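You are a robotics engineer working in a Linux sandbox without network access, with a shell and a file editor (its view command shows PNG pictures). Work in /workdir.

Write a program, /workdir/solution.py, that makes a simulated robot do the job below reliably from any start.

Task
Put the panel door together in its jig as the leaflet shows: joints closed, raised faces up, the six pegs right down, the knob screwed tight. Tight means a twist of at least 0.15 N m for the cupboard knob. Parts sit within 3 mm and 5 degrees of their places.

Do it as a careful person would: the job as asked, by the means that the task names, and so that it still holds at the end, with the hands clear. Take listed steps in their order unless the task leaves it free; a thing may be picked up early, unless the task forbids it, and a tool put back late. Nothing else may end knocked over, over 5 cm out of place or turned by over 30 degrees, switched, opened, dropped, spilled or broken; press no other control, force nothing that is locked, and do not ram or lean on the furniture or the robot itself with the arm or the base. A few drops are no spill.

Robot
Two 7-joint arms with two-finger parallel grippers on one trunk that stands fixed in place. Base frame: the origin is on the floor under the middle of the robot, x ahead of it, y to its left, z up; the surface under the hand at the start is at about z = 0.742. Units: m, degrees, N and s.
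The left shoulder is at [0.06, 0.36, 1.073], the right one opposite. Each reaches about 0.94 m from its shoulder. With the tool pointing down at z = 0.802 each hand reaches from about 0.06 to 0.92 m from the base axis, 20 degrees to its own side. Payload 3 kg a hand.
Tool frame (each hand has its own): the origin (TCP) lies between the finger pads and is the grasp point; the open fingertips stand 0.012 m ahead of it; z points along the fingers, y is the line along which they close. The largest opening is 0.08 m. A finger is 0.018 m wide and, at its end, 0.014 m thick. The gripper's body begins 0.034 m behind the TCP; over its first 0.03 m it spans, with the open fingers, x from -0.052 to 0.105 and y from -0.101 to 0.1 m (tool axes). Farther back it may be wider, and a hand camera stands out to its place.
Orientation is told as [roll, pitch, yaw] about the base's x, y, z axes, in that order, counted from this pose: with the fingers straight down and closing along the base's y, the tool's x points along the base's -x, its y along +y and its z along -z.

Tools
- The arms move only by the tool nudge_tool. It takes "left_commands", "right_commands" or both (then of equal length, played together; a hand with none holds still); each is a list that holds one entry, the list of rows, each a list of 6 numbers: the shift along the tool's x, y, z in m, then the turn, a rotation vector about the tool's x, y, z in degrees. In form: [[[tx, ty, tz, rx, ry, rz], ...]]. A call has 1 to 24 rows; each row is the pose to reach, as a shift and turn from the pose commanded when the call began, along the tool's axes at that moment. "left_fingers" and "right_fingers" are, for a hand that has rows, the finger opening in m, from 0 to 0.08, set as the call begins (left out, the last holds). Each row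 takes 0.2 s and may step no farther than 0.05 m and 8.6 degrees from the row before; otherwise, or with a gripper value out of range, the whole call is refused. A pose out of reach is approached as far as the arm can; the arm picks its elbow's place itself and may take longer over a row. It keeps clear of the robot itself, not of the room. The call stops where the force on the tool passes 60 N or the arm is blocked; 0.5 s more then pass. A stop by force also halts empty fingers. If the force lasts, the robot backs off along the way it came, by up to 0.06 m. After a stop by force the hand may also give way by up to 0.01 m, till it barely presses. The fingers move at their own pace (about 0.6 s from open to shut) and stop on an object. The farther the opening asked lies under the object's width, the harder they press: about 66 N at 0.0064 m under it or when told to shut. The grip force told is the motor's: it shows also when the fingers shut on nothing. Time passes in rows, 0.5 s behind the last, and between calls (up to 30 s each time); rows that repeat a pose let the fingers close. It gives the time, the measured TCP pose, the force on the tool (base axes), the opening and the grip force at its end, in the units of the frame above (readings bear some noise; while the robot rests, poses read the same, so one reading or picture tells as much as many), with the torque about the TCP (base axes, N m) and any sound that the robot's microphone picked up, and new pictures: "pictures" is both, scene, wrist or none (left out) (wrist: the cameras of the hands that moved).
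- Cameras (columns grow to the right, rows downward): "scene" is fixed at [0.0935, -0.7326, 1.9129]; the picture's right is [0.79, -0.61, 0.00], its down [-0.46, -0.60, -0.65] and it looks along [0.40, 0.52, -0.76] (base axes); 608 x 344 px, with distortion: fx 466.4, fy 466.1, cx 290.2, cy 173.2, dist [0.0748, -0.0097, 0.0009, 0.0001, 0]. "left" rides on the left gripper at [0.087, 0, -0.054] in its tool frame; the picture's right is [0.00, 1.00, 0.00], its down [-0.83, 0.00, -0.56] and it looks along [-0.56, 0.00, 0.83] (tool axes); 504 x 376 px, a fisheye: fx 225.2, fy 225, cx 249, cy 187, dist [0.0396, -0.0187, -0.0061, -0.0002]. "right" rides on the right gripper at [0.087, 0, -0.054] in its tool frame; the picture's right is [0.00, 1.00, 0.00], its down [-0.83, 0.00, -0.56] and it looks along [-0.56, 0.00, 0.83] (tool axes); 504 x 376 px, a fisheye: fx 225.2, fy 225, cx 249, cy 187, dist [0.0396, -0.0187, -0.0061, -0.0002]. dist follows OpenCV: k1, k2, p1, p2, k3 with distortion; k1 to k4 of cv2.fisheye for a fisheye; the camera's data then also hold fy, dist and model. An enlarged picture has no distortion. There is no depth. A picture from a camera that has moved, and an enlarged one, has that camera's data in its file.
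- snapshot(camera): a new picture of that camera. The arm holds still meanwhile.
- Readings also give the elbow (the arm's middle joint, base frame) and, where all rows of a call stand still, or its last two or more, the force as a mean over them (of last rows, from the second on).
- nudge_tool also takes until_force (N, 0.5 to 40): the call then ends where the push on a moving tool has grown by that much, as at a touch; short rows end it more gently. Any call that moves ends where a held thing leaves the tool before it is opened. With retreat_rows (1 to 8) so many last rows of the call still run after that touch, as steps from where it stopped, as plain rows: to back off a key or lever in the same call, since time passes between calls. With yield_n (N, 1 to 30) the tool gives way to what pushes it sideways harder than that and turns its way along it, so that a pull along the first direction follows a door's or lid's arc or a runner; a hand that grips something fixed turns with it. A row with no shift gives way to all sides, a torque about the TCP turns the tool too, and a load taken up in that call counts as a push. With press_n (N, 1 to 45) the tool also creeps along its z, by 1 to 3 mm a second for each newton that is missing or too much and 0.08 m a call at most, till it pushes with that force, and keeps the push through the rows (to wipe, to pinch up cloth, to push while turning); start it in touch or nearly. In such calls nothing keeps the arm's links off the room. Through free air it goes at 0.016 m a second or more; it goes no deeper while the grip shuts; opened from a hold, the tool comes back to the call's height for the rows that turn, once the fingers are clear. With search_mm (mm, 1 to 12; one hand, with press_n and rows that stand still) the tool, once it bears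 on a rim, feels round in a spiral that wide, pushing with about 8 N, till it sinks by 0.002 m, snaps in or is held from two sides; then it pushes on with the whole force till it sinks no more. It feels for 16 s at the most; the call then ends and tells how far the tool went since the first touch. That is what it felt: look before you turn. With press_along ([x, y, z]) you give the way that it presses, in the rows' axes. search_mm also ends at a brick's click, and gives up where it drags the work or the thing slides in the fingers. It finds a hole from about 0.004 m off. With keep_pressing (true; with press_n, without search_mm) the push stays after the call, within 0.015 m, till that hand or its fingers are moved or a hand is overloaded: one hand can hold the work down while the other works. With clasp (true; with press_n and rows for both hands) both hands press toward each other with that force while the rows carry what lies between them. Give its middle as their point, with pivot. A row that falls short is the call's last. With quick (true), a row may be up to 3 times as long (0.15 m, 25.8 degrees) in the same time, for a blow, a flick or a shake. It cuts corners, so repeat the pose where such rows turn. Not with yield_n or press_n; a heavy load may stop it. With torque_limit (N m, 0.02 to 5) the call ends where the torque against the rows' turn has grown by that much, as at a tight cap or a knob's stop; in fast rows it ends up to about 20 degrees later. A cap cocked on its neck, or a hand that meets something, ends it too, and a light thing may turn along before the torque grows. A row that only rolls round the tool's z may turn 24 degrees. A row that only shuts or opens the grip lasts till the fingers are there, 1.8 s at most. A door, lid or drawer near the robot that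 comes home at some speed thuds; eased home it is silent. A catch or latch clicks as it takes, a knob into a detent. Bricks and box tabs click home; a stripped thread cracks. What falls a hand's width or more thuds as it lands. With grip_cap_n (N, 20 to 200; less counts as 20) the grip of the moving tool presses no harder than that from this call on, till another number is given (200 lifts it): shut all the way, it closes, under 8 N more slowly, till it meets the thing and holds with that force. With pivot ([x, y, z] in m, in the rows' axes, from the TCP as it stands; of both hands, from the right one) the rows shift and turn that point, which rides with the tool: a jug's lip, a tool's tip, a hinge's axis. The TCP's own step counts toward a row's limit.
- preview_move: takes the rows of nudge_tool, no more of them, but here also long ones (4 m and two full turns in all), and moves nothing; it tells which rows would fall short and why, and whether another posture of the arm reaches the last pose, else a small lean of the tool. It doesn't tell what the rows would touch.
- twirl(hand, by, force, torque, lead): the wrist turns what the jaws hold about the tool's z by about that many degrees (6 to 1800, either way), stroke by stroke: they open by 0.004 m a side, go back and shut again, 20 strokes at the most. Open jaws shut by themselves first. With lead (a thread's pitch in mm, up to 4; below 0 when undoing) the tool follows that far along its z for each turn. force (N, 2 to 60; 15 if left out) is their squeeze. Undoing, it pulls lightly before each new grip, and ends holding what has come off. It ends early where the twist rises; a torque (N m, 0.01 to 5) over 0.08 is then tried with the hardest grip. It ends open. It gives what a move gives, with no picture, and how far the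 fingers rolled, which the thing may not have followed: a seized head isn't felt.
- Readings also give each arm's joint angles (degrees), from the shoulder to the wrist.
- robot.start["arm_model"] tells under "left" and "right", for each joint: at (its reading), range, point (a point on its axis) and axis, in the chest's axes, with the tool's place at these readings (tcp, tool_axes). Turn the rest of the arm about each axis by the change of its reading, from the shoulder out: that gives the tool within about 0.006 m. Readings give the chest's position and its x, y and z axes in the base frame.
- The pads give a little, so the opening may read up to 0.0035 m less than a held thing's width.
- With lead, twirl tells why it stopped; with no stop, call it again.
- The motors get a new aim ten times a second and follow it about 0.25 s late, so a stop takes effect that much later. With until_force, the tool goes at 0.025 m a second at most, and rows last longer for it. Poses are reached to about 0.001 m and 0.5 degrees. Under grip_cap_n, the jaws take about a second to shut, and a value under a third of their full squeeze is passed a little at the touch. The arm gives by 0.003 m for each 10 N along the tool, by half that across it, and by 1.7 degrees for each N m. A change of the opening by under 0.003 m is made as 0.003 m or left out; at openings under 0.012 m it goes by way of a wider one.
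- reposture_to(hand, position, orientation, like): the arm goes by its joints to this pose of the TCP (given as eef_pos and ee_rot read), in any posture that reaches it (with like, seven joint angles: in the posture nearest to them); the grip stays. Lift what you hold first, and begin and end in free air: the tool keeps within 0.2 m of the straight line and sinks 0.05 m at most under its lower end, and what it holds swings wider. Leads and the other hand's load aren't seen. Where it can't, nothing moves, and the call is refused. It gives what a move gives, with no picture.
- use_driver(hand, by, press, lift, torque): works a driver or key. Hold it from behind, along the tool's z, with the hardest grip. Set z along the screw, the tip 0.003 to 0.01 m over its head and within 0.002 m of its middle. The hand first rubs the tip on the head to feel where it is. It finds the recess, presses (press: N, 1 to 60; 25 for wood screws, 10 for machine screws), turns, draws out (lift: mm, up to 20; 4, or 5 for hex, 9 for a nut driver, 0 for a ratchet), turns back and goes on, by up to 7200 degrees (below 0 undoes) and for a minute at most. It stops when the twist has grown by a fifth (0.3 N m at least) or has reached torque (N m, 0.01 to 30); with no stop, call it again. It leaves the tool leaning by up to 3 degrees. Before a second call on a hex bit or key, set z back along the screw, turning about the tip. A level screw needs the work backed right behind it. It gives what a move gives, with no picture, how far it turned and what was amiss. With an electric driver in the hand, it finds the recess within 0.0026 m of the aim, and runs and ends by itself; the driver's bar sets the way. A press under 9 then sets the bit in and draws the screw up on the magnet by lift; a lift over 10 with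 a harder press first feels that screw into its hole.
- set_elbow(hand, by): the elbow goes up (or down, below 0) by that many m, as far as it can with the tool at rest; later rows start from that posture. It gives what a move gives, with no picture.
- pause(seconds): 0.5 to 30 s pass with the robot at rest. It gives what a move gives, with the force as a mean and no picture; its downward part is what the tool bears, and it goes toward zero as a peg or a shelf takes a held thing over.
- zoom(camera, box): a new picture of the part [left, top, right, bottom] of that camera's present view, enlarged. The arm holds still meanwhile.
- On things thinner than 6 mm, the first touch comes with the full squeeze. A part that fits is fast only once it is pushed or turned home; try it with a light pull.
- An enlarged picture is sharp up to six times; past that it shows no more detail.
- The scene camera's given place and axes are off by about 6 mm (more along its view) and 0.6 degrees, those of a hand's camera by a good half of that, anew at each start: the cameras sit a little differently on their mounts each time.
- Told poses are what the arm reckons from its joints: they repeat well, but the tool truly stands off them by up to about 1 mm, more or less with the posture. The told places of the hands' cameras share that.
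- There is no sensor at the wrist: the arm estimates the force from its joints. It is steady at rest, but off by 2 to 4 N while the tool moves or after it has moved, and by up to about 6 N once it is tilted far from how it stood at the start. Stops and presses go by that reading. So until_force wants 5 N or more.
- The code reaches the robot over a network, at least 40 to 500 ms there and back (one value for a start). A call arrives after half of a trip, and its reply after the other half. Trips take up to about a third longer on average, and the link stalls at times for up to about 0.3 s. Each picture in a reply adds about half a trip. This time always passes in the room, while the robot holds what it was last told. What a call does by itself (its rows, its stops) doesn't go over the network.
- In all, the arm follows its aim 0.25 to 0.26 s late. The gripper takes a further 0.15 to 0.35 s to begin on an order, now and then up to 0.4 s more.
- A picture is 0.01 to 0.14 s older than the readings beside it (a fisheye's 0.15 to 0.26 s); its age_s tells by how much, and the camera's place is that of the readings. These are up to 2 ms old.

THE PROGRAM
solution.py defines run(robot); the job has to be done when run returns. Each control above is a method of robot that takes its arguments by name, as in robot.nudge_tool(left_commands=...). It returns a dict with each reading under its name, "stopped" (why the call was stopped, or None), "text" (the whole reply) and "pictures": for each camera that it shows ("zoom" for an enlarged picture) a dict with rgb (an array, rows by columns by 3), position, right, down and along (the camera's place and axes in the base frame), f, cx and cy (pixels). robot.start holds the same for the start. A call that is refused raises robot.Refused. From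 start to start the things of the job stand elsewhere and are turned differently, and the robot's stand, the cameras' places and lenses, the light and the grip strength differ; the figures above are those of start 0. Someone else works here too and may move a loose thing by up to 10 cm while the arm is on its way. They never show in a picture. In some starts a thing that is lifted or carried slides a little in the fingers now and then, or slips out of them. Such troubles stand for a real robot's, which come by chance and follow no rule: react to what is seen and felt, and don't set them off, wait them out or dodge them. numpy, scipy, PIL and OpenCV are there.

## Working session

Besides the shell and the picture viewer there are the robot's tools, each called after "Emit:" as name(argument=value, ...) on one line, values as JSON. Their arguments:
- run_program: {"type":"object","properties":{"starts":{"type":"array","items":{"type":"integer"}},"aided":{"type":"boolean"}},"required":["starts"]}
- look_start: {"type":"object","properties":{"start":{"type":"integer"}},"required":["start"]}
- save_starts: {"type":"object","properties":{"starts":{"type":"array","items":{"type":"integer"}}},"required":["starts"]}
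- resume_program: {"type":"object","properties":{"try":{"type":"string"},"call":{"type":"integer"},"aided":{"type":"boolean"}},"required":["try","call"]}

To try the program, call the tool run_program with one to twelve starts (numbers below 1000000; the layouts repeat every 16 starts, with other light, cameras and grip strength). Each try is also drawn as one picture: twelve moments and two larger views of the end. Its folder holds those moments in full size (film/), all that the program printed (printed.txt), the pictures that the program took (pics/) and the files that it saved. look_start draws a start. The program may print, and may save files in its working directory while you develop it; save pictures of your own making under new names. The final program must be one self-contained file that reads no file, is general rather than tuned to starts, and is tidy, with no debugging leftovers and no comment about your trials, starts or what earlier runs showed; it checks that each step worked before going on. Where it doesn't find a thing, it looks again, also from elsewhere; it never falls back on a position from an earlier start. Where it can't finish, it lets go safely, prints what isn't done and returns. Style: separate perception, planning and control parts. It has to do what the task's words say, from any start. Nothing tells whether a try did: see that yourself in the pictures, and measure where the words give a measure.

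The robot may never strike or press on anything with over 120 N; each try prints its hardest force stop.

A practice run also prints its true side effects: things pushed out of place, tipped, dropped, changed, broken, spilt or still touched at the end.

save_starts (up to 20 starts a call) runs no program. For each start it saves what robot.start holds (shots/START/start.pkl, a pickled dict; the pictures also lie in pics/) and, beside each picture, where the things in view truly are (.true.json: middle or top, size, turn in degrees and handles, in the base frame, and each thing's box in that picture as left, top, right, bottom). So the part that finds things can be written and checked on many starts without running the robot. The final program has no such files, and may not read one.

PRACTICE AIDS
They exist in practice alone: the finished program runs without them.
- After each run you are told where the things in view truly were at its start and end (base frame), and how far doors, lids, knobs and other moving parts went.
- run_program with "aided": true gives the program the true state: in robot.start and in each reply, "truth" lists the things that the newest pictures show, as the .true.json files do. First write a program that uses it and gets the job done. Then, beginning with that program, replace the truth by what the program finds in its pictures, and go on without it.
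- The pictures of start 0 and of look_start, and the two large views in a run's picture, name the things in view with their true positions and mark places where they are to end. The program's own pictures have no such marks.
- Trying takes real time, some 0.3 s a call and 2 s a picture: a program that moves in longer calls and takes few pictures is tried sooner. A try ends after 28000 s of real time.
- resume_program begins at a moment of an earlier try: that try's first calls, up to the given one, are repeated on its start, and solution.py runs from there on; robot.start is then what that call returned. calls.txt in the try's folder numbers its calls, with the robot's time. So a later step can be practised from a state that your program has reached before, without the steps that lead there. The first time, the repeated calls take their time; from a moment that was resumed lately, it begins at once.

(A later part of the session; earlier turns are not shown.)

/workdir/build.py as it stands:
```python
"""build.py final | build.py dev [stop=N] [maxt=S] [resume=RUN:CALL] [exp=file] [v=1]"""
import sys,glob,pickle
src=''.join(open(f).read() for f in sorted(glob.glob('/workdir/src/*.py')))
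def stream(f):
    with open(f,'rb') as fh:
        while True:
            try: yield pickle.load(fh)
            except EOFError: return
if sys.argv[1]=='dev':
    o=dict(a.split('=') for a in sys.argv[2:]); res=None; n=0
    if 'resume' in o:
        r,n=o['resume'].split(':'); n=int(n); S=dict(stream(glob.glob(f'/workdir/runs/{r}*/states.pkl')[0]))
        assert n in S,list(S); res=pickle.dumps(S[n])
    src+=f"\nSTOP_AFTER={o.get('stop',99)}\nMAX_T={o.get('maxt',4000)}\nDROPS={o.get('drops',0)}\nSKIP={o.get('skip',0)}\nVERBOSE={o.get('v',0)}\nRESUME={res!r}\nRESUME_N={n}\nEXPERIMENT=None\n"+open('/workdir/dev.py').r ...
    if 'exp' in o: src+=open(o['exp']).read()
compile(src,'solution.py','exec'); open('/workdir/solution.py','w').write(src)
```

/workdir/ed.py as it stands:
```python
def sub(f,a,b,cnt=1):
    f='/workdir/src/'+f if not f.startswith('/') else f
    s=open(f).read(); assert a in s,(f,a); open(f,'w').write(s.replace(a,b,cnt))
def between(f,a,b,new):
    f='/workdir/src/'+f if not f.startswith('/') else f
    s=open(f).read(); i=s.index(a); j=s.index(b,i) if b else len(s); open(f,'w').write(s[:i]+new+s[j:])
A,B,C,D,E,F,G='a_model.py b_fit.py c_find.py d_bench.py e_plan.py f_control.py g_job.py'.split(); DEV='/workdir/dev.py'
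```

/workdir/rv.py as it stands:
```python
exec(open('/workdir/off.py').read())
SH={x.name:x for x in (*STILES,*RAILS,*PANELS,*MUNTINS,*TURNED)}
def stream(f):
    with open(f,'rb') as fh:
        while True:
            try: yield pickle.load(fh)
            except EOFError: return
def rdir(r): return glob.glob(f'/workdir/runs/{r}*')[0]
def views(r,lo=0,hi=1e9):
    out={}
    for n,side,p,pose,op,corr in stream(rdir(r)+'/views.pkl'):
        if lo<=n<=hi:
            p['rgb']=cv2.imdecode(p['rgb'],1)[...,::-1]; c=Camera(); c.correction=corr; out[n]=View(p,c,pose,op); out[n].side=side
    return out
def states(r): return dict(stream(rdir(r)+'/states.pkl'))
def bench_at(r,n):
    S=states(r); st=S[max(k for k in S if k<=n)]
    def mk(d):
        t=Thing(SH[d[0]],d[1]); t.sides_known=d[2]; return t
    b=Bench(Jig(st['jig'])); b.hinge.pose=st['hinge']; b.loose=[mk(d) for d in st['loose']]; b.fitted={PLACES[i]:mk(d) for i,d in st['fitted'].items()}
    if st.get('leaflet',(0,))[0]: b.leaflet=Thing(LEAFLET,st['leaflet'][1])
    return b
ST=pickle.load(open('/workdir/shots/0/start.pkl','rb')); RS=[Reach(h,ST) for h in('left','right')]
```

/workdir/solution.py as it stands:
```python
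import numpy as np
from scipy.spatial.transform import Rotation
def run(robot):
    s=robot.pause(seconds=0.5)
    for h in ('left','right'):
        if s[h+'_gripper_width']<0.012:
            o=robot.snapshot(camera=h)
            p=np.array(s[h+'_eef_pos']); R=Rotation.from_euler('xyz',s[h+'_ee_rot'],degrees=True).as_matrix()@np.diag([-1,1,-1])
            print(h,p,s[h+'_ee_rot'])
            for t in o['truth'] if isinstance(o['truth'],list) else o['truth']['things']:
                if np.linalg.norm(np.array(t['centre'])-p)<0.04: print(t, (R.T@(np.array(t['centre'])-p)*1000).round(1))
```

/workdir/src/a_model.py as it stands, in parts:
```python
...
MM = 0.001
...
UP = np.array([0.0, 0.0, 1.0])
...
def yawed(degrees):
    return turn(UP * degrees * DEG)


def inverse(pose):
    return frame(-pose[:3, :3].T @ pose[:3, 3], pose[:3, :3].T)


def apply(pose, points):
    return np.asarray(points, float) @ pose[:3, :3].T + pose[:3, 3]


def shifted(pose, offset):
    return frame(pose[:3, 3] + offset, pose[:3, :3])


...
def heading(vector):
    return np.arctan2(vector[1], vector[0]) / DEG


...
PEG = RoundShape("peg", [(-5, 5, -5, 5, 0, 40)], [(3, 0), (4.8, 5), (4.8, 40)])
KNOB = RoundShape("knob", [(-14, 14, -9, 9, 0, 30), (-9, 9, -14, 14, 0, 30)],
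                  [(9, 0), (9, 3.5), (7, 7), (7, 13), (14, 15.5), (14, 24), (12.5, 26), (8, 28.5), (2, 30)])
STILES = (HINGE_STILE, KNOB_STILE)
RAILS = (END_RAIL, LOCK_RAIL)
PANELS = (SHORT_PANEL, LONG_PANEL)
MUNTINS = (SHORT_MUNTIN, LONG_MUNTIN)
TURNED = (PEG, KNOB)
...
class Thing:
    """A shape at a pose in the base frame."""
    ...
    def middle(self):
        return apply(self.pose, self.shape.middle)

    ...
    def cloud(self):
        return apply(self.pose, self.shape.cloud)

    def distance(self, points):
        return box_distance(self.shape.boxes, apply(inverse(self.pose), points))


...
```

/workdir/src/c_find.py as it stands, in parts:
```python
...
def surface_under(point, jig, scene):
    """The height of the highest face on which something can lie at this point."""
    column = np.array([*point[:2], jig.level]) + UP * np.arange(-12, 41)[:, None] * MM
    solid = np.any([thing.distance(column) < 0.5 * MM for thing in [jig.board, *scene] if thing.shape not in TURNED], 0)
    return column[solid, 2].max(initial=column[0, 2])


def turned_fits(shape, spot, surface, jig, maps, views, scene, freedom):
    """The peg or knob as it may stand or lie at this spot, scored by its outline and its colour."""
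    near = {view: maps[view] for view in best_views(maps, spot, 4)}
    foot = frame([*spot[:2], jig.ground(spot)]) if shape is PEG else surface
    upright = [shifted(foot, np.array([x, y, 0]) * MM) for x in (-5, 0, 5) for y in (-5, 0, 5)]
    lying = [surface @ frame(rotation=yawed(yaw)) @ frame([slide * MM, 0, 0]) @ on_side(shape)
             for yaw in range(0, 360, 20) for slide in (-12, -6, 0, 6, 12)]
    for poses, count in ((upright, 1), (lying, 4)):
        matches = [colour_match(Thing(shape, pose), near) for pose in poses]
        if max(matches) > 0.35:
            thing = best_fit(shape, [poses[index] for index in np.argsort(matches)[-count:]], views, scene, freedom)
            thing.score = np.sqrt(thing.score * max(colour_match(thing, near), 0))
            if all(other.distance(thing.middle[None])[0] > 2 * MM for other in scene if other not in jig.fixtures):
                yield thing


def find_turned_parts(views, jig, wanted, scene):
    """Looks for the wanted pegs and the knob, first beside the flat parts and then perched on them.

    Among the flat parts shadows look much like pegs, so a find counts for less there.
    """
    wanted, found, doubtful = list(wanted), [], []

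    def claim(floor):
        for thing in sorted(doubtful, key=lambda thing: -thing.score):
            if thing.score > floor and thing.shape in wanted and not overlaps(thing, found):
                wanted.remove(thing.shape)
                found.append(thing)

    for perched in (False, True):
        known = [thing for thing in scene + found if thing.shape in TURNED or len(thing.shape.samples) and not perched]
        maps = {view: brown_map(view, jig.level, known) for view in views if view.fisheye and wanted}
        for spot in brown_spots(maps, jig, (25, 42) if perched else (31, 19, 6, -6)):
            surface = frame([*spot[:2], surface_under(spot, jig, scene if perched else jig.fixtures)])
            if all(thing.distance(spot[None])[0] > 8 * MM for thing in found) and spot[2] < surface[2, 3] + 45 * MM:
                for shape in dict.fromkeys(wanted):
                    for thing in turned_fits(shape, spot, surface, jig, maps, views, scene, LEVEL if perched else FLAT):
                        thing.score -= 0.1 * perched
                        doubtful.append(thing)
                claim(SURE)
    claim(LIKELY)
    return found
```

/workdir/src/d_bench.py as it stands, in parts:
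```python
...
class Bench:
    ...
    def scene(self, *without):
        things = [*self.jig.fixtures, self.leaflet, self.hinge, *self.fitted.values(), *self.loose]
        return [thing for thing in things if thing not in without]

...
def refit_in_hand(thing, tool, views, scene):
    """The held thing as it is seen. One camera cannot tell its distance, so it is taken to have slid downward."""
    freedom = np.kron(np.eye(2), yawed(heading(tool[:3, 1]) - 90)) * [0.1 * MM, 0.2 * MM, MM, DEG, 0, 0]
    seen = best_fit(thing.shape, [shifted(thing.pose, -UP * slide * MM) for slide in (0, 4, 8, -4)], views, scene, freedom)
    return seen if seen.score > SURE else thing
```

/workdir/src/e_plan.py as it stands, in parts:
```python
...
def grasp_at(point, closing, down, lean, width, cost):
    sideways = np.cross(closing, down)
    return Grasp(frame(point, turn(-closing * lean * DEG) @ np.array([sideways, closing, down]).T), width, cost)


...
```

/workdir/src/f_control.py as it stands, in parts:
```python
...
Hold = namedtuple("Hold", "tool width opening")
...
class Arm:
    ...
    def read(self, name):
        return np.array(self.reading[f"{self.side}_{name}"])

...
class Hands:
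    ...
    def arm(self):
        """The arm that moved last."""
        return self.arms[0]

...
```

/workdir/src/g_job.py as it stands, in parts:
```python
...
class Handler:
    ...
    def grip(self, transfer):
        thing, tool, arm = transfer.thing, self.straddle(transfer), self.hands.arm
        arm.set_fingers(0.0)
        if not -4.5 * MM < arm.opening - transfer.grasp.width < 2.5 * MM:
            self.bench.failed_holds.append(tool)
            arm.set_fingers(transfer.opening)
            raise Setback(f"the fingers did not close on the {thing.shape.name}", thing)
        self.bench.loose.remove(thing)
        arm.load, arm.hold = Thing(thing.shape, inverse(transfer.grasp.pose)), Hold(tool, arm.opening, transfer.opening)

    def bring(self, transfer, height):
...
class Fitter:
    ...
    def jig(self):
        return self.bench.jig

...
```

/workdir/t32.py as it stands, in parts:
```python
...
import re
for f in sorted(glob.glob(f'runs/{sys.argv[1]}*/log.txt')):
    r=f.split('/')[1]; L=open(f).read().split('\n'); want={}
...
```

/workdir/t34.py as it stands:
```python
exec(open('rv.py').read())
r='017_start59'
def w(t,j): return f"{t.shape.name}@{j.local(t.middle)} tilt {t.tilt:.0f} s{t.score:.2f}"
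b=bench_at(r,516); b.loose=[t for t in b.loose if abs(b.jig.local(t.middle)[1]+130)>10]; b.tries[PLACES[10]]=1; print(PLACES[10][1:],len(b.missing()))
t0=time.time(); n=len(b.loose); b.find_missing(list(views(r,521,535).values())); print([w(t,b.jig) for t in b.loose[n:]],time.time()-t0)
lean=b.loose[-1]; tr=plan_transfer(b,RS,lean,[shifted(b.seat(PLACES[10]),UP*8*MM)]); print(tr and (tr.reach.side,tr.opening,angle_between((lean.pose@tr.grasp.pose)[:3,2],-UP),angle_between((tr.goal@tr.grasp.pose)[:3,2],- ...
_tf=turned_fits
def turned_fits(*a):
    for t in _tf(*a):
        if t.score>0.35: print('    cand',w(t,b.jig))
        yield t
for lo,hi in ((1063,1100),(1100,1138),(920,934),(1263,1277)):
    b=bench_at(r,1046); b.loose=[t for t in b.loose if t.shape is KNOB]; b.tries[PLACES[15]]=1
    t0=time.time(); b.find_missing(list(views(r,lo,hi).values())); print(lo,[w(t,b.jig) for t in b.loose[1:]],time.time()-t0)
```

View /workdir/pics/m1.png

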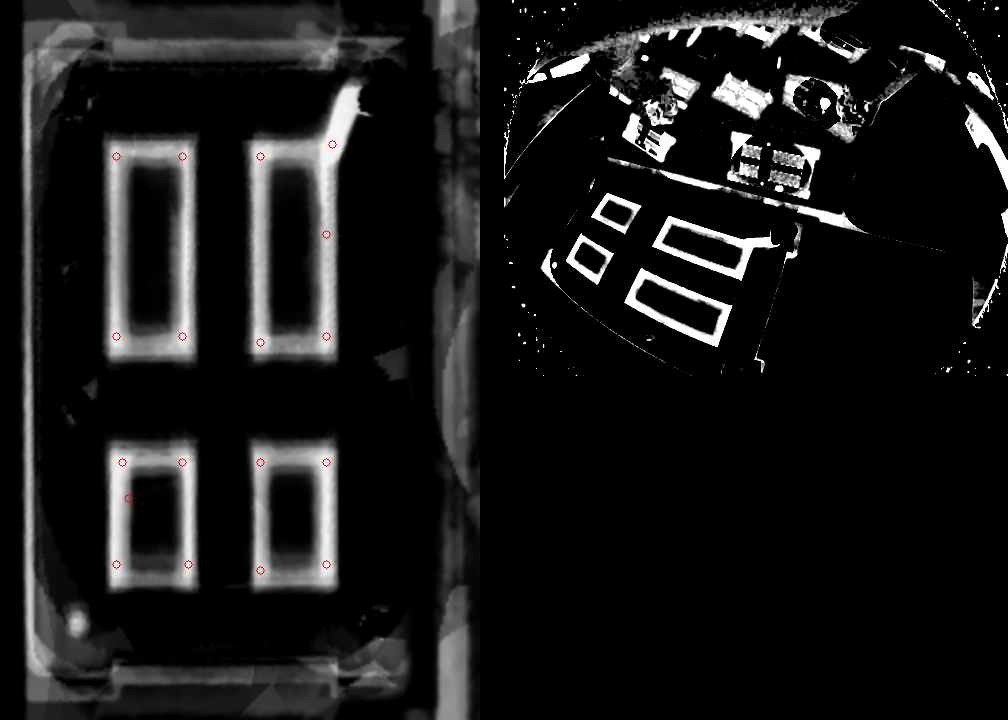

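```bash
cd /workdir && cat > e1.py <<'E'
exec(open('ed.py').read())
sub(C,'''    Among the flat parts shadows look much like pegs, so a find counts for less there.
''','''    The shaded rims of the panels look much like pegs, so they come last and a find counts for less there.
''')
sub(C,'''    for perched in (False, True):
        known = [thing for thing in scene + found if thing.shape in TURNED or len(thing.shape.samples) and not perched]
''','''    frame_parts = (*STILES, *RAILS, *MUNTINS)
    for perches, doubt in (((), 0.0), (frame_parts, 0.02), ((*frame_parts, *PANELS), 0.12)):
        known = [thing for thing in scene + found if thing.shape in TURNED or len(thing.shape.samples) and thing.shape not in perches]
''')
s=open(C).read().replace('if perched else','if perches else').replace('thing.score -= 0.1 * perched','thing.score -= doubt').replace('for slide in (-12, -6, 0, 6, 12)]','for slide in range(-18, 19, 6)]'); open(C,'w').write(s)
E
python e1.py; sed -i 's/t.score>0.35/t.score>0.6/' t34.py; python t34.py;  cat > t33.py <<'E'
exec(open('rv.py').read())
import re
for r in sorted(glob.glob('runs/017*'))+['runs/016_start45']:
    r=r[5:]; lean=0; out=[]
    P={k:p for k,s,_,p,*x in stream(rdir(r)+'/views.pkl')}
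    calls=[]
    for l in open(rdir(r)+'/log.txt'):
        if '   plan (' in l: pl=eval(l[l.index('('):])
        if 'in hand' in l and pl[1][:2]==[0,0] and pl[1][2] in (34,36,21): calls.append((int(l[1:].split()[0]),pl,PEG if 'peg' in l else KNOB))
    for n,pl,sh in calls:
        V=list(views(r,n-1,n).values()); b=bench_at(r,n); tool=P[n]
        p0=tool@inverse(grasp_at(UP*pl[1][2]*MM,yawed(0)[:,1],-UP,pl[3],0.01,0).pose)
        if p0[2,2]<0.99: continue
        t=refit_in_hand(Thing(sh,p0),tool,V,b.scene()); R=yawed(heading(tool[:3,1])-90)
        d=R.T@(t.pose-p0)[:3,3]/MM; out.append(f"{sh.name[0]}({d[0]:.1f} {d[1]:.1f} {d[2]:.1f} t{t.tilt:.0f} s{t.score*100:.0f})")
    print(r[-2:],*out)
E
python t33.py
```

```text
(16, -130, 0, 0, None) 1
50 k(0.3 0.2 -0.1 t0 s90) p(0.2 -0.2 -0.3 t1 s98) p(0.3 -0.2 0.3 t0 s90) p(0.3 0.2 -0.2 t0 s93) p(0.6 0.0 0.5 t1 s89) p(0.6 0.4 1.3 t0 s90) p(0.5 0.6 -0.1 t1 s94) k(-0.2 0.0 -0.7 t0 s85)
51 k(0.5 0.6 1.0 t0 s97) p(-0.2 -0.4 1.9 t0 s90) p(0.5 0.1 1.2 t0 s97) p(0.2 0.4 0.6 t0 s99) p(0.4 0.1 2.6 t0 s96) p(-0.4 0.5 1.8 t1 s68) p(0.4 0.7 0.5 t1 s91) k(0.0 -0.0 -0.6 t0 s95)
52 p(0.2 0.1 -0.8 t0 s98) p(0.3 0.4 -0.1 t0 s92) p(0.4 0.5 0.0 t0 s94) p(0.4 0.5 1.3 t2 s81) p(0.5 0.3 0.8 t0 s95) p(0.5 0.1 1.4 t0 s95) p(0.3 0.1 -1.0 t0 s97) k(0.6 -0.2 1.3 t0 s86)
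54 p(0.4 0.1 0.3 t1 s98) p(0.4 0.0 1.1 t0 s96) p(0.3 0.4 -0.5 t1 s93) p(0.4 0.2 0.4 t0 s93) p(0.4 0.2 1.4 t0 s98) p(0.3 0.5 0.9 t0 s97) k(0.3 0.3 -0.0 t1 s79)
56 p(0.2 -0.5 0.5 t0 s94) p(0.5 -0.5 0.0 t0 s98) p(0.3 -0.4 0.9 t0 s97) p(0.3 -0.4 0.0 t1 s97) p(0.2 -0.5 1.2 t0 s95) p(0.6 -0.5 0.6 t0 s95) k(0.1 -0.1 -0.7 t0 s92)
57 p(0.3 -0.1 0.5 t0 s89) p(0.4 -0.2 -0.3 t2 s92) p(0.5 -0.1 -0.0 t2 s78) p(0.6 0.1 0.6 t0 s79) p(0.4 -0.0 -0.7 t0 s96) p(0.3 0.2 -0.8 t0 s98) k(0.2 0.3 -1.3 t1 s89)
58 p(0.3 -0.4 0.6 t0 s89) p(0.3 0.2 -0.2 t1 s94) p(0.4 0.6 0.4 t2 s95) p(0.4 0.1 0.6 t1 s98) p(0.6 -0.2 1.3 t2 s93) p(0.4 -0.2 0.3 t1 s98) k(0.8 -0.1 -0.8 t0 s90)
59 p(0.4 -0.1 0.0 t0 s98) k(0.0 -0.2 0.2 t0 s95) p(0.4 0.6 -3.2 t1 s85) p(0.2 0.2 0.7 t0 s95) p(-0.0 0.3 0.8 t1 s93) p(0.3 -0.1 1.8 t1 s97) p(0.1 0.1 1.1 t1 s91) p(0.5 -0.3 0.2 t1 s95) p(0.4 0.2 0.1 t1 s96)
60 p(-0.0 0.1 0.3 t1 s98) p(0.5 0.4 -0.2 t0 s93) p(0.3 0.3 2.7 t2 s73) p(0.6 -0.4 1.1 t1 s94) p(0.3 0.2 -1.3 t1 s98) p(0.4 0.1 -0.2 t0 s97) k(0.3 0.1 -1.0 t0 s89)
61 p(0.4 0.3 -1.9 t1 s81) p(0.4 0.4 -1.4 t1 s79) p(0.5 0.3 -0.2 t2 s79) p(0.5 0.4 -1.3 t2 s73) p(0.5 -0.6 -1.7 t4 s67) p(0.5 -0.3 -1.7 t2 s82) k(0.1 0.3 -0.3 t1 s94)
62 p(0.4 -0.2 -1.1 t1 s97) p(0.3 -0.0 -2.1 t2 s97) p(0.5 0.6 0.4 t2 s85) p(0.5 -0.1 0.6 t1 s92) p(0.6 0.1 -1.0 t2 s78) p(0.4 0.3 -0.5 t1 s97) k(0.2 0.2 -0.8 t1 s91)
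63 p(0.3 0.3 -0.3 t1 s95) p(0.3 -0.2 -1.2 t0 s97) p(0.4 0.2 0.4 t0 s94) p(0.5 0.2 -0.8 t1 s85) p(0.4 -0.4 -0.4 t2 s95) p(-0.1 -0.1 -0.3 t1 s95) k(0.3 0.1 0.2 t1 s85)
45 p(0.2 1.3 -0.3 t2 s83) p(0.3 0.2 -0.5 t0 s96) p(0.4 -0.5 -0.8 t2 s97) p(0.4 -0.3 -1.2 t2 s96) p(0.5 0.1 -3.1 t1 s94) p(0.3 0.5 -2.7 t0 s94) p(0.2 -2.1 -6.8 t4 s97)Traceback (most recent call last):
  File "/workdir/e1.py", line 11, in <module>
    s=open(C).read().replace('if perched else','if perches else').replace('thing.score -= 0.1 * perched','thing.score -= doubt').replace('for slide in (-12, -6, 0, 6, 12)]','for slide in range(-18, 19, 6)]'); open(C,'w').write(s)
      ~~~~^^^
FileNotFoundError: [Errno 2] No such file or directory: 'c_find.py'
Traceback (most recent call last):
  File "/workdir/t34.py", line 5, in <module>
    t0=time.time(); n=len(b.loose); b.find_missing(list(views(r,521,535).values())); print([w(t,b.jig) for t in b.loose[n:]],time.time()-t0)
                                    ~~~~~~~~~~~~~~^^^^^^^^^^^^^^^^^^^^^^^^^^^^^^^^^
  File "/workdir/src/d_bench.py", line 181, in find_missing
    self.loose += find_turned_parts(views, self.jig, [s for s in self.missing() if s in TURNED], self.scene())
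                  ~~~~~~~~~~~~~~~~~^^^^^^^^^^^^^^^^^^^^^^^^^^^^^^^^^^^^^^^^^^^^^^^^^^^^^^^^^^^^^^^^^^^^^^^^^^^
  File "/workdir/src/c_find.py", line 282, in find_turned_parts
    for spot in brown_spots(maps, jig, (25, 42) if perched else (31, 19, 6, -6)):
                                                   ^^^^^^^
NameError: name 'perched' is not defined. Did you mean: 'perches'?
```

```bash
cd /workdir && cat > e1.py <<'E'
exec(open('ed.py').read())
f='src/'+C
s=open(f).read().replace('if perched else','if perches else').replace('thing.score -= 0.1 * perched','thing.score -= doubt').replace('for slide in (-12, -6, 0, 6, 12)]','for slide in range(-18, 19, 6)]'); open(f,'w').write(s)
sub(G,'''        arm.load, arm.hold = Thing(thing.shape, inverse(transfer.grasp.pose)), Hold(tool, arm.opening, transfer.opening)
''','''        missed_by = apply(inverse(arm.pose), tool[:3, 3]) * [1, 0, 1]
        arm.load = Thing(thing.shape, shifted(inverse(transfer.grasp.pose), missed_by))
        arm.hold = Hold(tool, arm.opening, transfer.opening)
''')
E
python e1.py; python t34.py; python build.py dev resume=017_start62:450 maxt=1500
```

```text
(16, -130, 0, 0, None) 1
['peg@[  12.44 -124.42   29.47] tilt 25 s0.93'] 1.2253377437591553
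('right', np.float64(0.024), np.float64(25.071526080868942), np.float64(0.0))
    cand peg@[  -0.78 -116.36   24.39] tilt 90 s0.65
1063 ['peg@[  -0.78 -116.36   24.39] tilt 90 s0.63'] 36.38914203643799
    cand peg@[  -0.39 -116.27   23.66] tilt 90 s0.63
    cand peg@[ -96.83 -104.71   19.31] tilt 90 s0.62
    cand peg@[  -0.35 -116.27   23.54] tilt 90 s0.68
1100 ['peg@[  -0.39 -116.27   23.66] tilt 90 s0.61'] 58.02514410018921
    cand peg@[-29.54 269.13  23.15] tilt 90 s0.63
    cand peg@[-29.56 269.36  23.06] tilt 90 s0.62
    cand peg@[-4.21 93.62 17.77] tilt 90 s0.63
    cand peg@[ -21.56 -104.68   18.98] tilt 90 s0.61
    cand peg@[-4.49 66.06 18.12] tilt 90 s0.65
    cand peg@[-74.77  67.13  16.75] tilt 90 s0.60
    cand peg@[-4.5  65.91 18.07] tilt 90 s0.65
    cand peg@[-110.4    86.06   16.17] tilt 0 s0.61
    cand peg@[-110.73   65.59   21.24] tilt 90 s0.60
    cand peg@[-4.51 66.16 18.15] tilt 90 s0.66
920 ['peg@[-29.54 269.13  23.15] tilt 90 s0.61'] 35.14707612991333
    cand peg@[-136.69   24.3   -23.3 ] tilt 90 s0.70
1263 ['peg@[-136.69   24.3   -23.3 ] tilt 90 s0.68'] 10.193964004516602
```

Emit:
resume_program(try="017_start62", call=450)

```text
start 62: the program ran to its end; ended at 999 s after 68 calls; force stops 0; side effects: none; picture: runs/019_start62/film.png
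truly, at the start (base frame, m): knob stile middle [0.398, 0.117, 0.773], turned -97.0 degrees; end rail middle [0.468, 0.397, 0.768], turned 4.0 degrees; lock rail middle [0.572, 0.534, 0.768], turned -91.0 degrees; end rail middle [0.558, 0.236, 0.768], turned -91.0 degrees; short raised panel middle [0.617, -0.138, 0.767], turned -97.0 degrees; short raised panel middle [0.544, -0.015, 0.767], turned -61.0 degrees; short muntin middle [0.499, -0.136, 0.768], turned 106.0 degrees; long raised panel middle [0.602, -0.271, 0.767], turned -97.0 degrees; long raised panel middle [0.512, -0.261, 0.767], turned -97.0 degrees; long muntin middle [0.374, -0.169, 0.768], turned -109.0 degrees; drawbore peg middle [0.628, 0.447, 0.778], turned 61.0 degrees; drawbore peg middle [0.656, 0.392, 0.78], turned -97.0 degrees; drawbore peg middle [0.612, 0.341, 0.778], turned 71.0 degrees; drawbore peg middle [0.717, 0.499, 0.778], turned -78.0 degrees; drawbore peg middle [0.698, 0.387, 0.78], turned -97.0 degrees; drawbore peg middle [0.693, 0.346, 0.78], turned -97.0 degrees
truly, at the end (base frame, m): knob stile middle [0.519, 0.103, 0.773], turned -97.0 degrees; end rail middle [0.579, -0.034, 0.768], turned 83.0 degrees; lock rail middle [0.597, 0.115, 0.768], turned -97.0 degrees; end rail middle [0.609, 0.224, 0.768], turned -97.0 degrees; short raised panel middle [0.639, 0.167, 0.767], turned -97.0 degrees; short raised panel middle [0.568, 0.176, 0.767], turned -97.0 degrees; short muntin middle [0.604, 0.172, 0.768], turned 83.0 degrees; long raised panel middle [0.552, 0.043, 0.767], turned -97.0 degrees; long raised panel middle [0.624, 0.034, 0.767], turned -97.0 degrees; long muntin middle [0.589, 0.038, 0.768], turned -97.0 degrees; drawbore peg middle [0.523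, 0.123, 0.778], turned 50.0 degrees; drawbore peg middle [0.506, -0.026, 0.778], turned -108.0 degrees; drawbore peg middle [0.652, -0.043, 0.778], turned 72.0 degrees; drawbore peg middle [0.536, 0.233, 0.778], turned -85.0 degrees; drawbore peg middle [0.682, 0.215, 0.778], turned -107.0 degrees; drawbore peg middle [0.67, 0.105, 0.778], turned -104.0 degrees
The door is together.
fitted 17 calls 518 sim 999 real 313
```

```bash
cd /workdir; cut -c1-170 runs/019*/log.txt | head -80
```

```text
[451 0s] START_KNOB knob@[-255.2 -192.9    0. ] yaw 6.6 tilt 0 s0.00 ->(-136,-45)
[451 0s]    plan ('left', [0.0, 0.0, 21.0], 'lean', 0, 'open', 42, 'goal', [-136.6, -44.6, 26.7])
[454 747s]    refit knob@[-255.7 -192.5    0. ] yaw 6.6 tilt 0 s0.83 moved [-0.5  0.3  0. ] [0. 0. 0.]
[456 750s]    feel False left [ 1.  -0.4 -0.4] F [2.3 1.1 0.3]
[461 756s]    in hand knob [-0.5  0.1  0.6] [ 0.1  0.  -0. ] 0.91 width 26.4
[461 756s]    refit knob stile@[-133.8    0.4    0. ] yaw -0.1 tilt 0 s0.86 moved [ 0.9 -0.   0. ] [ 0.   0.  -0.2]
[463 759s]    feel True left [ 0.6  0.  -5.7] F [ 0.5  2.1 -0.2]
[464 760s]    feel False left [0. 0. 0.] F [ 0.2  2.3 -0.2]
[465 790s]     twirl left None {'hand': 'left', 'by': 360, 'lead': 1.0, 'torque': 0.24} F [ 0.1  1.2 -0.5] fingers rolled: 360.0 | strokes: 4
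[465 790s]    joints [11.0, 28.0, 21.0, 127.0, -21.0, 28.0, -79.0] -> [7.0, 29.0, 25.0, 127.0, -24.0, 29.0, -76.0] [ 0.1  0.4 -0.8] [ 0.1  0.3 -0.2]
[467 792s]    feel False left [ 0.1 -0.2 -0.1] F [ 0.1  1.9 -0.5]
[468 823s]     twirl left None {'hand': 'left', 'by': 360, 'lead': 1.0, 'torque': 0.24} F [1.7 1.5 0. ] fingers rolled: 360.0 | strokes: 4
[468 823s]    joints [7.0, 29.0, 25.0, 127.0, -24.0, 28.0, -76.0] -> [5.0, 29.0, 27.0, 127.0, -26.0, 28.0, -75.0] [-0.2  0.3 -1.4] [-0.3 -0.  -1. ]
[474 833s]    refit hinge stile@[17.6  0.1  0. ] yaw -0.0 tilt 0 s0.80 moved [ 0.3 -1.5  0. ] [0. 0. 0.]
[474 833s]    knob height 4.0
[474 833s] TIGHTEN_KNOB knob@[-136.5  -43.3   24. ] yaw -0.1 tilt 0 s0.83 ->(-136,-45)
[477 836s]    refit knob@[-136.4  -43.5   24. ] yaw -0.1 tilt 0 s0.86 moved [ 0.2 -0.2  0. ] [0. 0. 0.]
[479 839s]    feel False left [ 0.2 -0.6  0.4] F [ 0.7  0.6 -1.6]
[480 840s]    feel False left [0.1 0.8 0.2] F [ 1.1  0.5 -1.7]
[481 861s]     twirl left None {'hand': 'left', 'by': 360, 'lead': 1.0, 'torque': 0.24} F [0.5 1.1 1.4] fingers rolled: 360.0 | strokes: 3
[481 861s]    joints [18.0, 28.0, 14.0, 127.0, -16.0, 27.0, 38.0] -> [-12.0, 37.0, 43.0, 125.0, -47.0, 35.0, -122.0] [-0.3  1.3 -0.8] [ -0.3  -0.3 179.4]
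[484 869s]    feel False left [-0.2  0.5  0.5] F [ 1.4  2.  -0.6]
[485 890s]     twirl left None {'hand': 'left', 'by': 360, 'lead': 1.0, 'torque': 0.24} F [0.8 1.5 0.4] fingers rolled: 360.0 | strokes: 3
[485 890s]    joints [22.0, 27.0, 11.0, 128.0, -11.0, 26.0, 35.0] -> [-10.0, 36.0, 41.0, 125.0, -44.0, 34.0, -123.0] [-0.6  1.  -0.9] [ -0.1  -0.5 179.5]
[488 898s]    feel False left [ 0.3 -0.2  0.4] F [ 1.7  0.4 -0.7]
[489 920s]     twirl left None {'hand': 'left', 'by': 360, 'lead': 1.0, 'torque': 0.24} F [ 1.2  0.1 -0.7] fingers rolled: 360.0 | strokes: 3
[489 920s]    joints [24.0, 27.0, 9.0, 128.0, -8.0, 26.0, 32.0] -> [-9.0, 35.0, 40.0, 126.0, -43.0, 34.0, -124.0] [-1.1  1.6 -0.6] [  0.6  -0.2 179.7]
[492 928s]    feel False left [ 0.1  0.6 -0.2] F [ 1.2  1.5 -0.6]
[493 958s]     twirl left the twist at the wrist rose to the torque asked for {'hand': 'left', 'by': 360, 'lead': 1.0, 'torque': 0.24} F [ 0.6  1.3 -1.4] fingers rolled: 
[493 958s]    joints [26.0, 27.0, 7.0, 128.0, -8.0, 26.0, 32.0] -> [2.0, 31.0, 29.0, 127.0, -31.0, 30.0, -73.0] [-0.9  1.7 -1.3] [   0.1    0.2 -121.8]
[498 966s]    refit hinge stile@[17. -0.  0.] yaw -0.0 tilt 0 s0.80 moved [ 1.6 -1.9  0. ] [ 0.  0. -0.]
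[498 966s]    knob height 0.0
[498 966s] DONE knob@[-138.4  -43.1   20. ] yaw -0.0 tilt 0 s0.86
[501 969s]    refit hinge stile@[18.1 -0.2  0. ] yaw -0.0 tilt 0 s0.89 moved [ 1.7 -1.6  0. ] [ 0.  0. -0.]
[501 969s] DOOR gap, rack [0.  1.6]
[504 977s]    feel False left [ 0.6 -0.6  0.3] F [-0.4  1.4 -0.1]
[505 978s]    feel False left [-0.2 -0.6  0.3] F [ 1.1  2.8 -1.2]
[510 988s]    feel False left [-0.  -0.1  0.1] F [ 0.4  0.6 -0.1]
[511 989s]    feel False left [2.1 0.4 0.3] F [-5.1  1.3  0.3]
[516 994s] DOOR gap, rack [0.2 0.3]
```

```bash
cd /workdir && cat > e1.py <<'E'
exec(open('ed.py').read())
sub(C,'''            if all(other.distance(thing.middle[None])[0] > 2 * MM for other in scene if other not in jig.fixtures):
''','''            parts = [other for other in scene if other not in jig.fixtures]
            if thing.cloud[:, 2].min() > surface_under(thing.middle, jig, parts) - 6 * MM:
''')
E
python e1.py; sed -i 's/((1063,1100),(1100,1138),(920,934),(1263,1277))/((1063,1100),(1263,1277))/' t34.py; python t34.py; python build.py dev drops=0.13 maxt=3500
```

```text
(16, -130, 0, 0, None) 1
['peg@[  12.44 -124.42   29.47] tilt 25 s0.93'] 1.2473194599151611
('right', np.float64(0.024), np.float64(25.071526080868942), np.float64(0.0))
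    cand peg@[  -0.78 -116.36   24.39] tilt 90 s0.65
1063 ['peg@[  -0.78 -116.36   24.39] tilt 90 s0.63'] 35.655566453933716
1263 [] 20.073798179626465
```

Emit:
run_program(starts=[64,66,67,72,76,78])

```text
start 64: the program ran to its end; ended at 1144 s after 675 calls; force stops 2, the hardest at 60 N; side effects: none; picture: runs/020_start64/film.png
truly, at the start (base frame, m): knob stile middle [0.475, 0.079, 0.769], turned -91.0 degrees; end rail middle [0.653, 0.515, 0.764], turned 83.0 degrees; lock rail middle [0.577, 0.168, 0.764], turned -38.0 degrees; end rail middle [0.54, 0.334, 0.764], turned -116.0 degrees; short raised panel middle [0.718, -0.153, 0.763], turned -91.0 degrees; short raised panel middle [0.59, -0.12, 0.763], turned -47.0 degrees; short muntin middle [0.491, -0.264, 0.764], turned 150.0 degrees; long raised panel middle [0.753, -0.291, 0.763], turned 25.0 degrees; long raised panel middle [0.626, -0.285, 0.763], turned -91.0 degrees; long muntin middle [0.599, -0.021, 0.764], turned 167.0 degrees; drawbore peg middle [0.705, 0.421, 0.776], turned -91.0 degrees; drawbore peg middle [0.704, 0.379, 0.776], turned -91.0 degrees; drawbore peg middle [0.703, 0.302, 0.774], turned -112.0 degrees; drawbore peg middle [0.772, 0.495, 0.774], turned 20.0 degrees; drawbore peg middle [0.746, 0.378, 0.776], turned -91.0 degrees; drawbore peg middle [0.77, 0.32, 0.774], turned 125.0 degrees
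truly, at the end (base frame, m): knob stile middle [0.595, 0.078, 0.769], turned -91.0 degrees; end rail middle [0.668, -0.054, 0.764], turned 89.0 degrees; lock rail middle [0.672, 0.096, 0.764], turned -91.0 degrees; end rail middle [0.674, 0.206, 0.764], turned -91.0 degrees; short raised panel middle [0.638, 0.153, 0.763], turned -90.0 degrees; short raised panel middle [0.71, 0.152, 0.763], turned -91.0 degrees; short muntin middle [0.674, 0.153, 0.764], turned 90.0 degrees; long raised panel middle [0.636, 0.019, 0.763], turned 89.0 degrees; long raised panel middle [0.707, 0.018, 0.763], turned -91.0 degrees; long muntin middle [0.672, 0.018, 0.764], turned -91.0 degrees; drawbore peg middle [0.597, 0.097, 0.774], turned -102.0 degrees; drawbore peg middle [0.594, -0.053, 0.774], turned -80.0 degrees; drawbore peg middle [0.743, -0.056, 0.774], turned -102.0 degrees; drawbore peg middle [0.599, 0.207, 0.774], turned 10.0 degrees; drawbore peg middle [0.748, 0.205, 0.774], turned -96.0 degrees; drawbore peg middle [0.746, 0.095, 0.774], turned 123.0 degrees
Stopped because there is no room to push the knob stile. Parts not fitted: none
fitted 17 calls 675 sim 1144 real 1265

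start 66: the program ran to its end; ended at 1150 s after 618 calls; force stops 0; side effects: none; picture: runs/020_start66/film.png
truly, at the start (base frame, m): knob stile middle [0.523, 0.207, 0.77], turned -83.0 degrees; end rail middle [0.527, 0.659, 0.763], turned 58.0 degrees; lock rail middle [0.539, 0.504, 0.765], turned -90.0 degrees; end rail middle [0.635, 0.396, 0.765], turned 105.0 degrees; short raised panel middle [0.795, 0.01, 0.764], turned -83.0 degrees; short raised panel middle [0.69, 0.109, 0.764], turned 116.0 degrees; short muntin middle [0.647, 0.271, 0.765], turned -113.0 degrees; long raised panel middle [0.861, -0.08, 0.764], turned 21.0 degrees; long raised panel middle [0.721, -0.134, 0.764], turned -83.0 degrees; long muntin middle [0.694, -0.037, 0.765], turned -166.0 degrees; drawbore peg middle [0.705, 0.576, 0.777], turned -83.0 degrees; drawbore peg middle [0.71, 0.534, 0.777], turned -83.0 degrees; drawbore peg middle [0.74, 0.46, 0.775], turned -107.0 degrees; drawbore peg middle [0.737, 0.668, 0.775], turned 130.0 degrees; drawbore peg middle [0.752, 0.539, 0.777], turned -83.0 degrees; drawbore peg middle [0.757, 0.498, 0.777], turned -83.0 degrees
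truly, at the end (base frame, m): knob stile middle [0.641, 0.222, 0.77], turned -83.0 degrees; end rail middle [0.732, 0.101, 0.765], turned 96.0 degrees; lock rail middle [0.715, 0.25, 0.765], turned -84.0 degrees; end rail middle [0.703, 0.36, 0.765], turned -84.0 degrees; short raised panel middle [0.746, 0.312, 0.764], turned -84.0 degrees; short raised panel middle [0.675, 0.304, 0.764], turned 96.0 degrees; short muntin middle [0.711, 0.308, 0.765], turned -84.0 degrees; long raised panel middle [0.69, 0.171, 0.764], turned 96.0 degrees; long raised panel middle [0.761, 0.178, 0.764], turned -84.0 degrees; long muntin middle [0.726, 0.175, 0.765], turned -84.0 degrees; drawbore peg middle [0.641, 0.242, 0.775], turned -72.0 degrees; drawbore peg middle [0.658, 0.093, 0.775], turned -74.0 degrees; drawbore peg middle [0.806, 0.109, 0.775], turned -140.0 degrees; drawbore peg middle [0.629, 0.351, 0.775], turned 129.0 degrees; drawbore peg middle [0.777, 0.368, 0.775], turned -72.0 degrees; drawbore peg middle [0.789, 0.259, 0.775], turned -72.0 degrees
Stopped because there is no room to push the knob stile. Parts not fitted: none
fitted 17 calls 618 sim 1150 real 1290

start 67: the program ran to its end; ended at 1194 s after 692 calls; force stops 0; side effects: none; picture: runs/020_start67/film.png
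truly, at the start (base frame, m): knob stile middle [0.564, 0.082, 0.766], turned -91.0 degrees; end rail middle [0.663, 0.407, 0.761], turned 67.0 degrees; lock rail middle [0.618, 0.292, 0.761], turned -85.0 degrees; end rail middle [0.736, 0.11, 0.761], turned 150.0 degrees; short raised panel middle [0.806, -0.151, 0.76], turned -91.0 degrees; short raised panel middle [0.665, -0.161, 0.76], turned 148.0 degrees; short muntin middle [0.75, -0.045, 0.761], turned 177.0 degrees; long raised panel middle [0.859, -0.351, 0.76], turned 130.0 degrees; long raised panel middle [0.714, -0.283, 0.76], turned -91.0 degrees; long muntin middle [0.572, -0.212, 0.761], turned -79.0 degrees; drawbore peg middle [0.769, 0.427, 0.771], turned 11.0 degrees; drawbore peg middle [0.794, 0.38, 0.773], turned -91.0 degrees; drawbore peg middle [0.793, 0.338, 0.773], turned -91.0 degrees; drawbore peg middle [0.816, 0.468, 0.771], turned -35.0 degrees; drawbore peg middle [0.871, 0.364, 0.771], turned 102.0 degrees; drawbore peg middle [0.835, 0.338, 0.773], turned -91.0 degrees
truly, at the end (base frame, m): knob stile middle [0.683, 0.079, 0.766], turned -91.0 degrees; end rail middle [0.757, -0.053, 0.761], turned 89.0 degrees; lock rail middle [0.761, 0.098, 0.761], turned -91.0 degrees; end rail middle [0.763, 0.207, 0.761], turned -91.0 degrees; short raised panel middle [0.728, 0.155, 0.76], turned -91.0 degrees; short raised panel middle [0.799, 0.154, 0.76], turned 89.0 degrees; short muntin middle [0.763, 0.154, 0.761], turned -91.0 degrees; long raised panel middle [0.725, 0.021, 0.76], turned 89.0 degrees; long raised panel middle [0.796, 0.02, 0.76], turned -91.0 degrees; long muntin middle [0.76, 0.021, 0.761], turned -91.0 degrees; drawbore peg middle [0.686, 0.099,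 0.771], turned 10.0 degrees; drawbore peg middle [0.682, -0.051, 0.771], turned -102.0 degrees; drawbore peg middle [0.835, 0.097, 0.771], turned -89.0 degrees; drawbore peg middle [0.689, 0.209, 0.771], turned -35.0 degrees; drawbore peg middle [0.838, 0.207, 0.771], turned 100.0 degrees; drawbore peg middle [0.831, -0.054, 0.771], turned -125.0 degrees
Stopped because there is no room to push the knob stile. Parts not fitted: none
fitted 17 calls 692 sim 1194 real 1340

start 72: the program ran to its end; ended at 1793 s after 831 calls; force stops 0; side effects: none; picture: runs/020_start72/film.png
truly, at the start (base frame, m): knob stile middle [0.508, 0.058, 0.773], turned -96.0 degrees; end rail middle [0.463, 0.498, 0.768], turned -25.0 degrees; lock rail middle [0.53, 0.374, 0.768], turned -87.0 degrees; end rail middle [0.641, 0.164, 0.768], turned 24.0 degrees; short raised panel middle [0.709, -0.146, 0.767], turned -87.0 degrees; short raised panel middle [0.614, -0.172, 0.767], turned -176.0 degrees; short muntin middle [0.616, 0.021, 0.768], turned 31.0 degrees; long raised panel middle [0.719, -0.303, 0.767], turned 100.0 degrees; long raised panel middle [0.635, -0.36, 0.767], turned -92.0 degrees; long muntin middle [0.498, -0.324, 0.768], turned 123.0 degrees; drawbore peg middle [0.66, 0.425, 0.78], turned -87.0 degrees; drawbore peg middle [0.662, 0.383, 0.78], turned -87.0 degrees; drawbore peg middle [0.664, 0.341, 0.78], turned -87.0 degrees; drawbore peg middle [0.693, 0.518, 0.778], turned 37.0 degrees; drawbore peg middle [0.704, 0.385, 0.78], turned -87.0 degrees; drawbore peg middle [0.706, 0.343, 0.78], turned -87.0 degrees
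truly, at the end (base frame, m): knob stile middle [0.571, 0.075, 0.773], turned -88.0 degrees; end rail middle [0.653, -0.052, 0.768], turned 93.0 degrees; lock rail middle [0.647, 0.098, 0.768], turned -87.0 degrees; end rail middle [0.642, 0.208, 0.768], turned -87.0 degrees; short raised panel middle [0.61, 0.153, 0.767], turned -87.0 degrees; short raised panel middle [0.682, 0.157, 0.767], turned -88.0 degrees; short muntin middle [0.646, 0.155, 0.768], turned -88.0 degrees; long raised panel middle [0.687, 0.023, 0.767], turned 92.0 degrees; long raised panel middle [0.616, 0.019, 0.767], turned -87.0 degrees; long muntin middle [0.652, 0.021, 0.768], turned 93.0 degrees; drawbore peg middle [0.578, -0.055, 0.778], turned -76.0 degrees; drawbore peg middle [0.568, 0.205, 0.778], turned -9.0 degrees; drawbore peg middle [0.722, 0.102, 0.778], turned -98.0 degrees; drawbore peg middle [0.573, 0.095, 0.778], turned 36.0 degrees; drawbore peg middle [0.717, 0.212, 0.778], turned -79.0 degrees; drawbore peg middle [0.727, -0.048, 0.778], turned -76.0 degrees
Stopped because there is no room to push the knob stile. Parts not fitted: none
fitted 17 calls 831 sim 1793 real 1990

start 76: the program ran to its end; ended at 1176 s after 612 calls; force stops 0; side effects: none; picture: runs/020_start76/film.png
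truly, at the start (base frame, m): knob stile middle [0.505, -0.002, 0.768], turned -95.0 degrees; end rail middle [0.705, 0.536, 0.76], turned -80.0 degrees; lock rail middle [0.617, 0.389, 0.763], turned -93.0 degrees; end rail middle [0.598, 0.297, 0.763], turned -80.0 degrees; short raised panel middle [0.772, -0.151, 0.762], turned -82.0 degrees; short raised panel middle [0.65, -0.126, 0.762], turned 122.0 degrees; short muntin middle [0.667, 0.15, 0.763], turned -151.0 degrees; long raised panel middle [0.771, -0.371, 0.759], turned -170.0 degrees; long raised panel middle [0.719, -0.248, 0.762], turned 0.0 degrees; long muntin middle [0.67, -0.008, 0.763], turned 7.0 degrees; drawbore peg middle [0.751, 0.428, 0.775], turned -93.0 degrees; drawbore peg middle [0.749, 0.386, 0.775], turned -93.0 degrees; drawbore peg middle [0.72, 0.266, 0.773], turned 102.0 degrees; drawbore peg middle [0.79, 0.451, 0.773], turned -164.0 degrees; drawbore peg middle [0.791, 0.384, 0.775], turned -93.0 degrees; drawbore peg middle [0.789, 0.342, 0.775], turned -93.0 degrees
truly, at the end (base frame, m): knob stile middle [0.631, 0.087, 0.768], turned -92.0 degrees; end rail middle [0.702, -0.046, 0.763], turned 88.0 degrees; lock rail middle [0.709, 0.104, 0.763], turned -92.0 degrees; end rail middle [0.713, 0.214, 0.763], turned -92.0 degrees; short raised panel middle [0.675, 0.163, 0.762], turned -92.0 degrees; short raised panel middle [0.746, 0.16, 0.762], turned 88.0 degrees; short muntin middle [0.71, 0.162, 0.763], turned -92.0 degrees; long raised panel middle [0.669, 0.029, 0.762], turned -92.0 degrees; long raised panel middle [0.74, 0.026, 0.762], turned 88.0 degrees; long muntin middle [0.705, 0.028, 0.763], turned 88.0 degrees; drawbore peg middle [0.634, 0.107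, 0.773], turned -103.0 degrees; drawbore peg middle [0.628, -0.043, 0.773], turned -104.0 degrees; drawbore peg middle [0.782, 0.101, 0.773], turned 99.0 degrees; drawbore peg middle [0.639, 0.217, 0.773], turned -171.0 degrees; drawbore peg middle [0.787, 0.211, 0.773], turned -104.0 degrees; drawbore peg middle [0.776, -0.049, 0.773], turned -126.0 degrees
Stopped because there is no room to push the knob stile. Parts not fitted: none
fitted 17 calls 612 sim 1176 real 1377

start 78: the program ran to its end; ended at 1144 s after 582 calls; force stops 0; side effects: none; picture: runs/020_start78/film.png
truly, at the start (base frame, m): knob stile middle [0.398, 0.117, 0.773], turned -97.0 degrees; end rail middle [0.468, 0.397, 0.768], turned 4.0 degrees; lock rail middle [0.572, 0.534, 0.768], turned -91.0 degrees; end rail middle [0.558, 0.236, 0.768], turned -91.0 degrees; short raised panel middle [0.617, -0.138, 0.767], turned -97.0 degrees; short raised panel middle [0.544, -0.015, 0.767], turned -61.0 degrees; short muntin middle [0.499, -0.136, 0.768], turned 106.0 degrees; long raised panel middle [0.602, -0.271, 0.767], turned -97.0 degrees; long raised panel middle [0.512, -0.261, 0.767], turned -97.0 degrees; long muntin middle [0.374, -0.169, 0.768], turned -109.0 degrees; drawbore peg middle [0.628, 0.447, 0.778], turned 61.0 degrees; drawbore peg middle [0.656, 0.392, 0.78], turned -97.0 degrees; drawbore peg middle [0.612, 0.341, 0.778], turned 71.0 degrees; drawbore peg middle [0.717, 0.499, 0.778], turned -78.0 degrees; drawbore peg middle [0.698, 0.387, 0.78], turned -97.0 degrees; drawbore peg middle [0.693, 0.346, 0.78], turned -97.0 degrees
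truly, at the end (base frame, m): knob stile middle [0.519, 0.103, 0.773], turned -97.0 degrees; end rail middle [0.579, -0.034, 0.768], turned 83.0 degrees; lock rail middle [0.597, 0.115, 0.768], turned -97.0 degrees; end rail middle [0.609, 0.224, 0.768], turned -97.0 degrees; short raised panel middle [0.639, 0.167, 0.767], turned -97.0 degrees; short raised panel middle [0.568, 0.176, 0.767], turned -97.0 degrees; short muntin middle [0.604, 0.172, 0.768], turned 83.0 degrees; long raised panel middle [0.553, 0.043, 0.767], turned -97.0 degrees; long raised panel middle [0.624, 0.034, 0.767], turned -97.0 degrees; long muntin middle [0.588, 0.039, 0.768], turned -97.0 degrees; drawbore peg middle [0.523, 0.123, 0.778], turned 50.0 degrees; drawbore peg middle [0.506, -0.026, 0.778], turned -108.0 degrees; drawbore peg middle [0.653, -0.043, 0.778], turned 66.0 degrees; drawbore peg middle [0.536, 0.232, 0.778], turned -85.0 degrees; drawbore peg middle [0.682, 0.215, 0.778], turned -107.0 degrees; drawbore peg middle [0.67, 0.106, 0.778], turned -121.0 degrees
The door is together.
fitted 17 calls 582 sim 1144 real 1265
```

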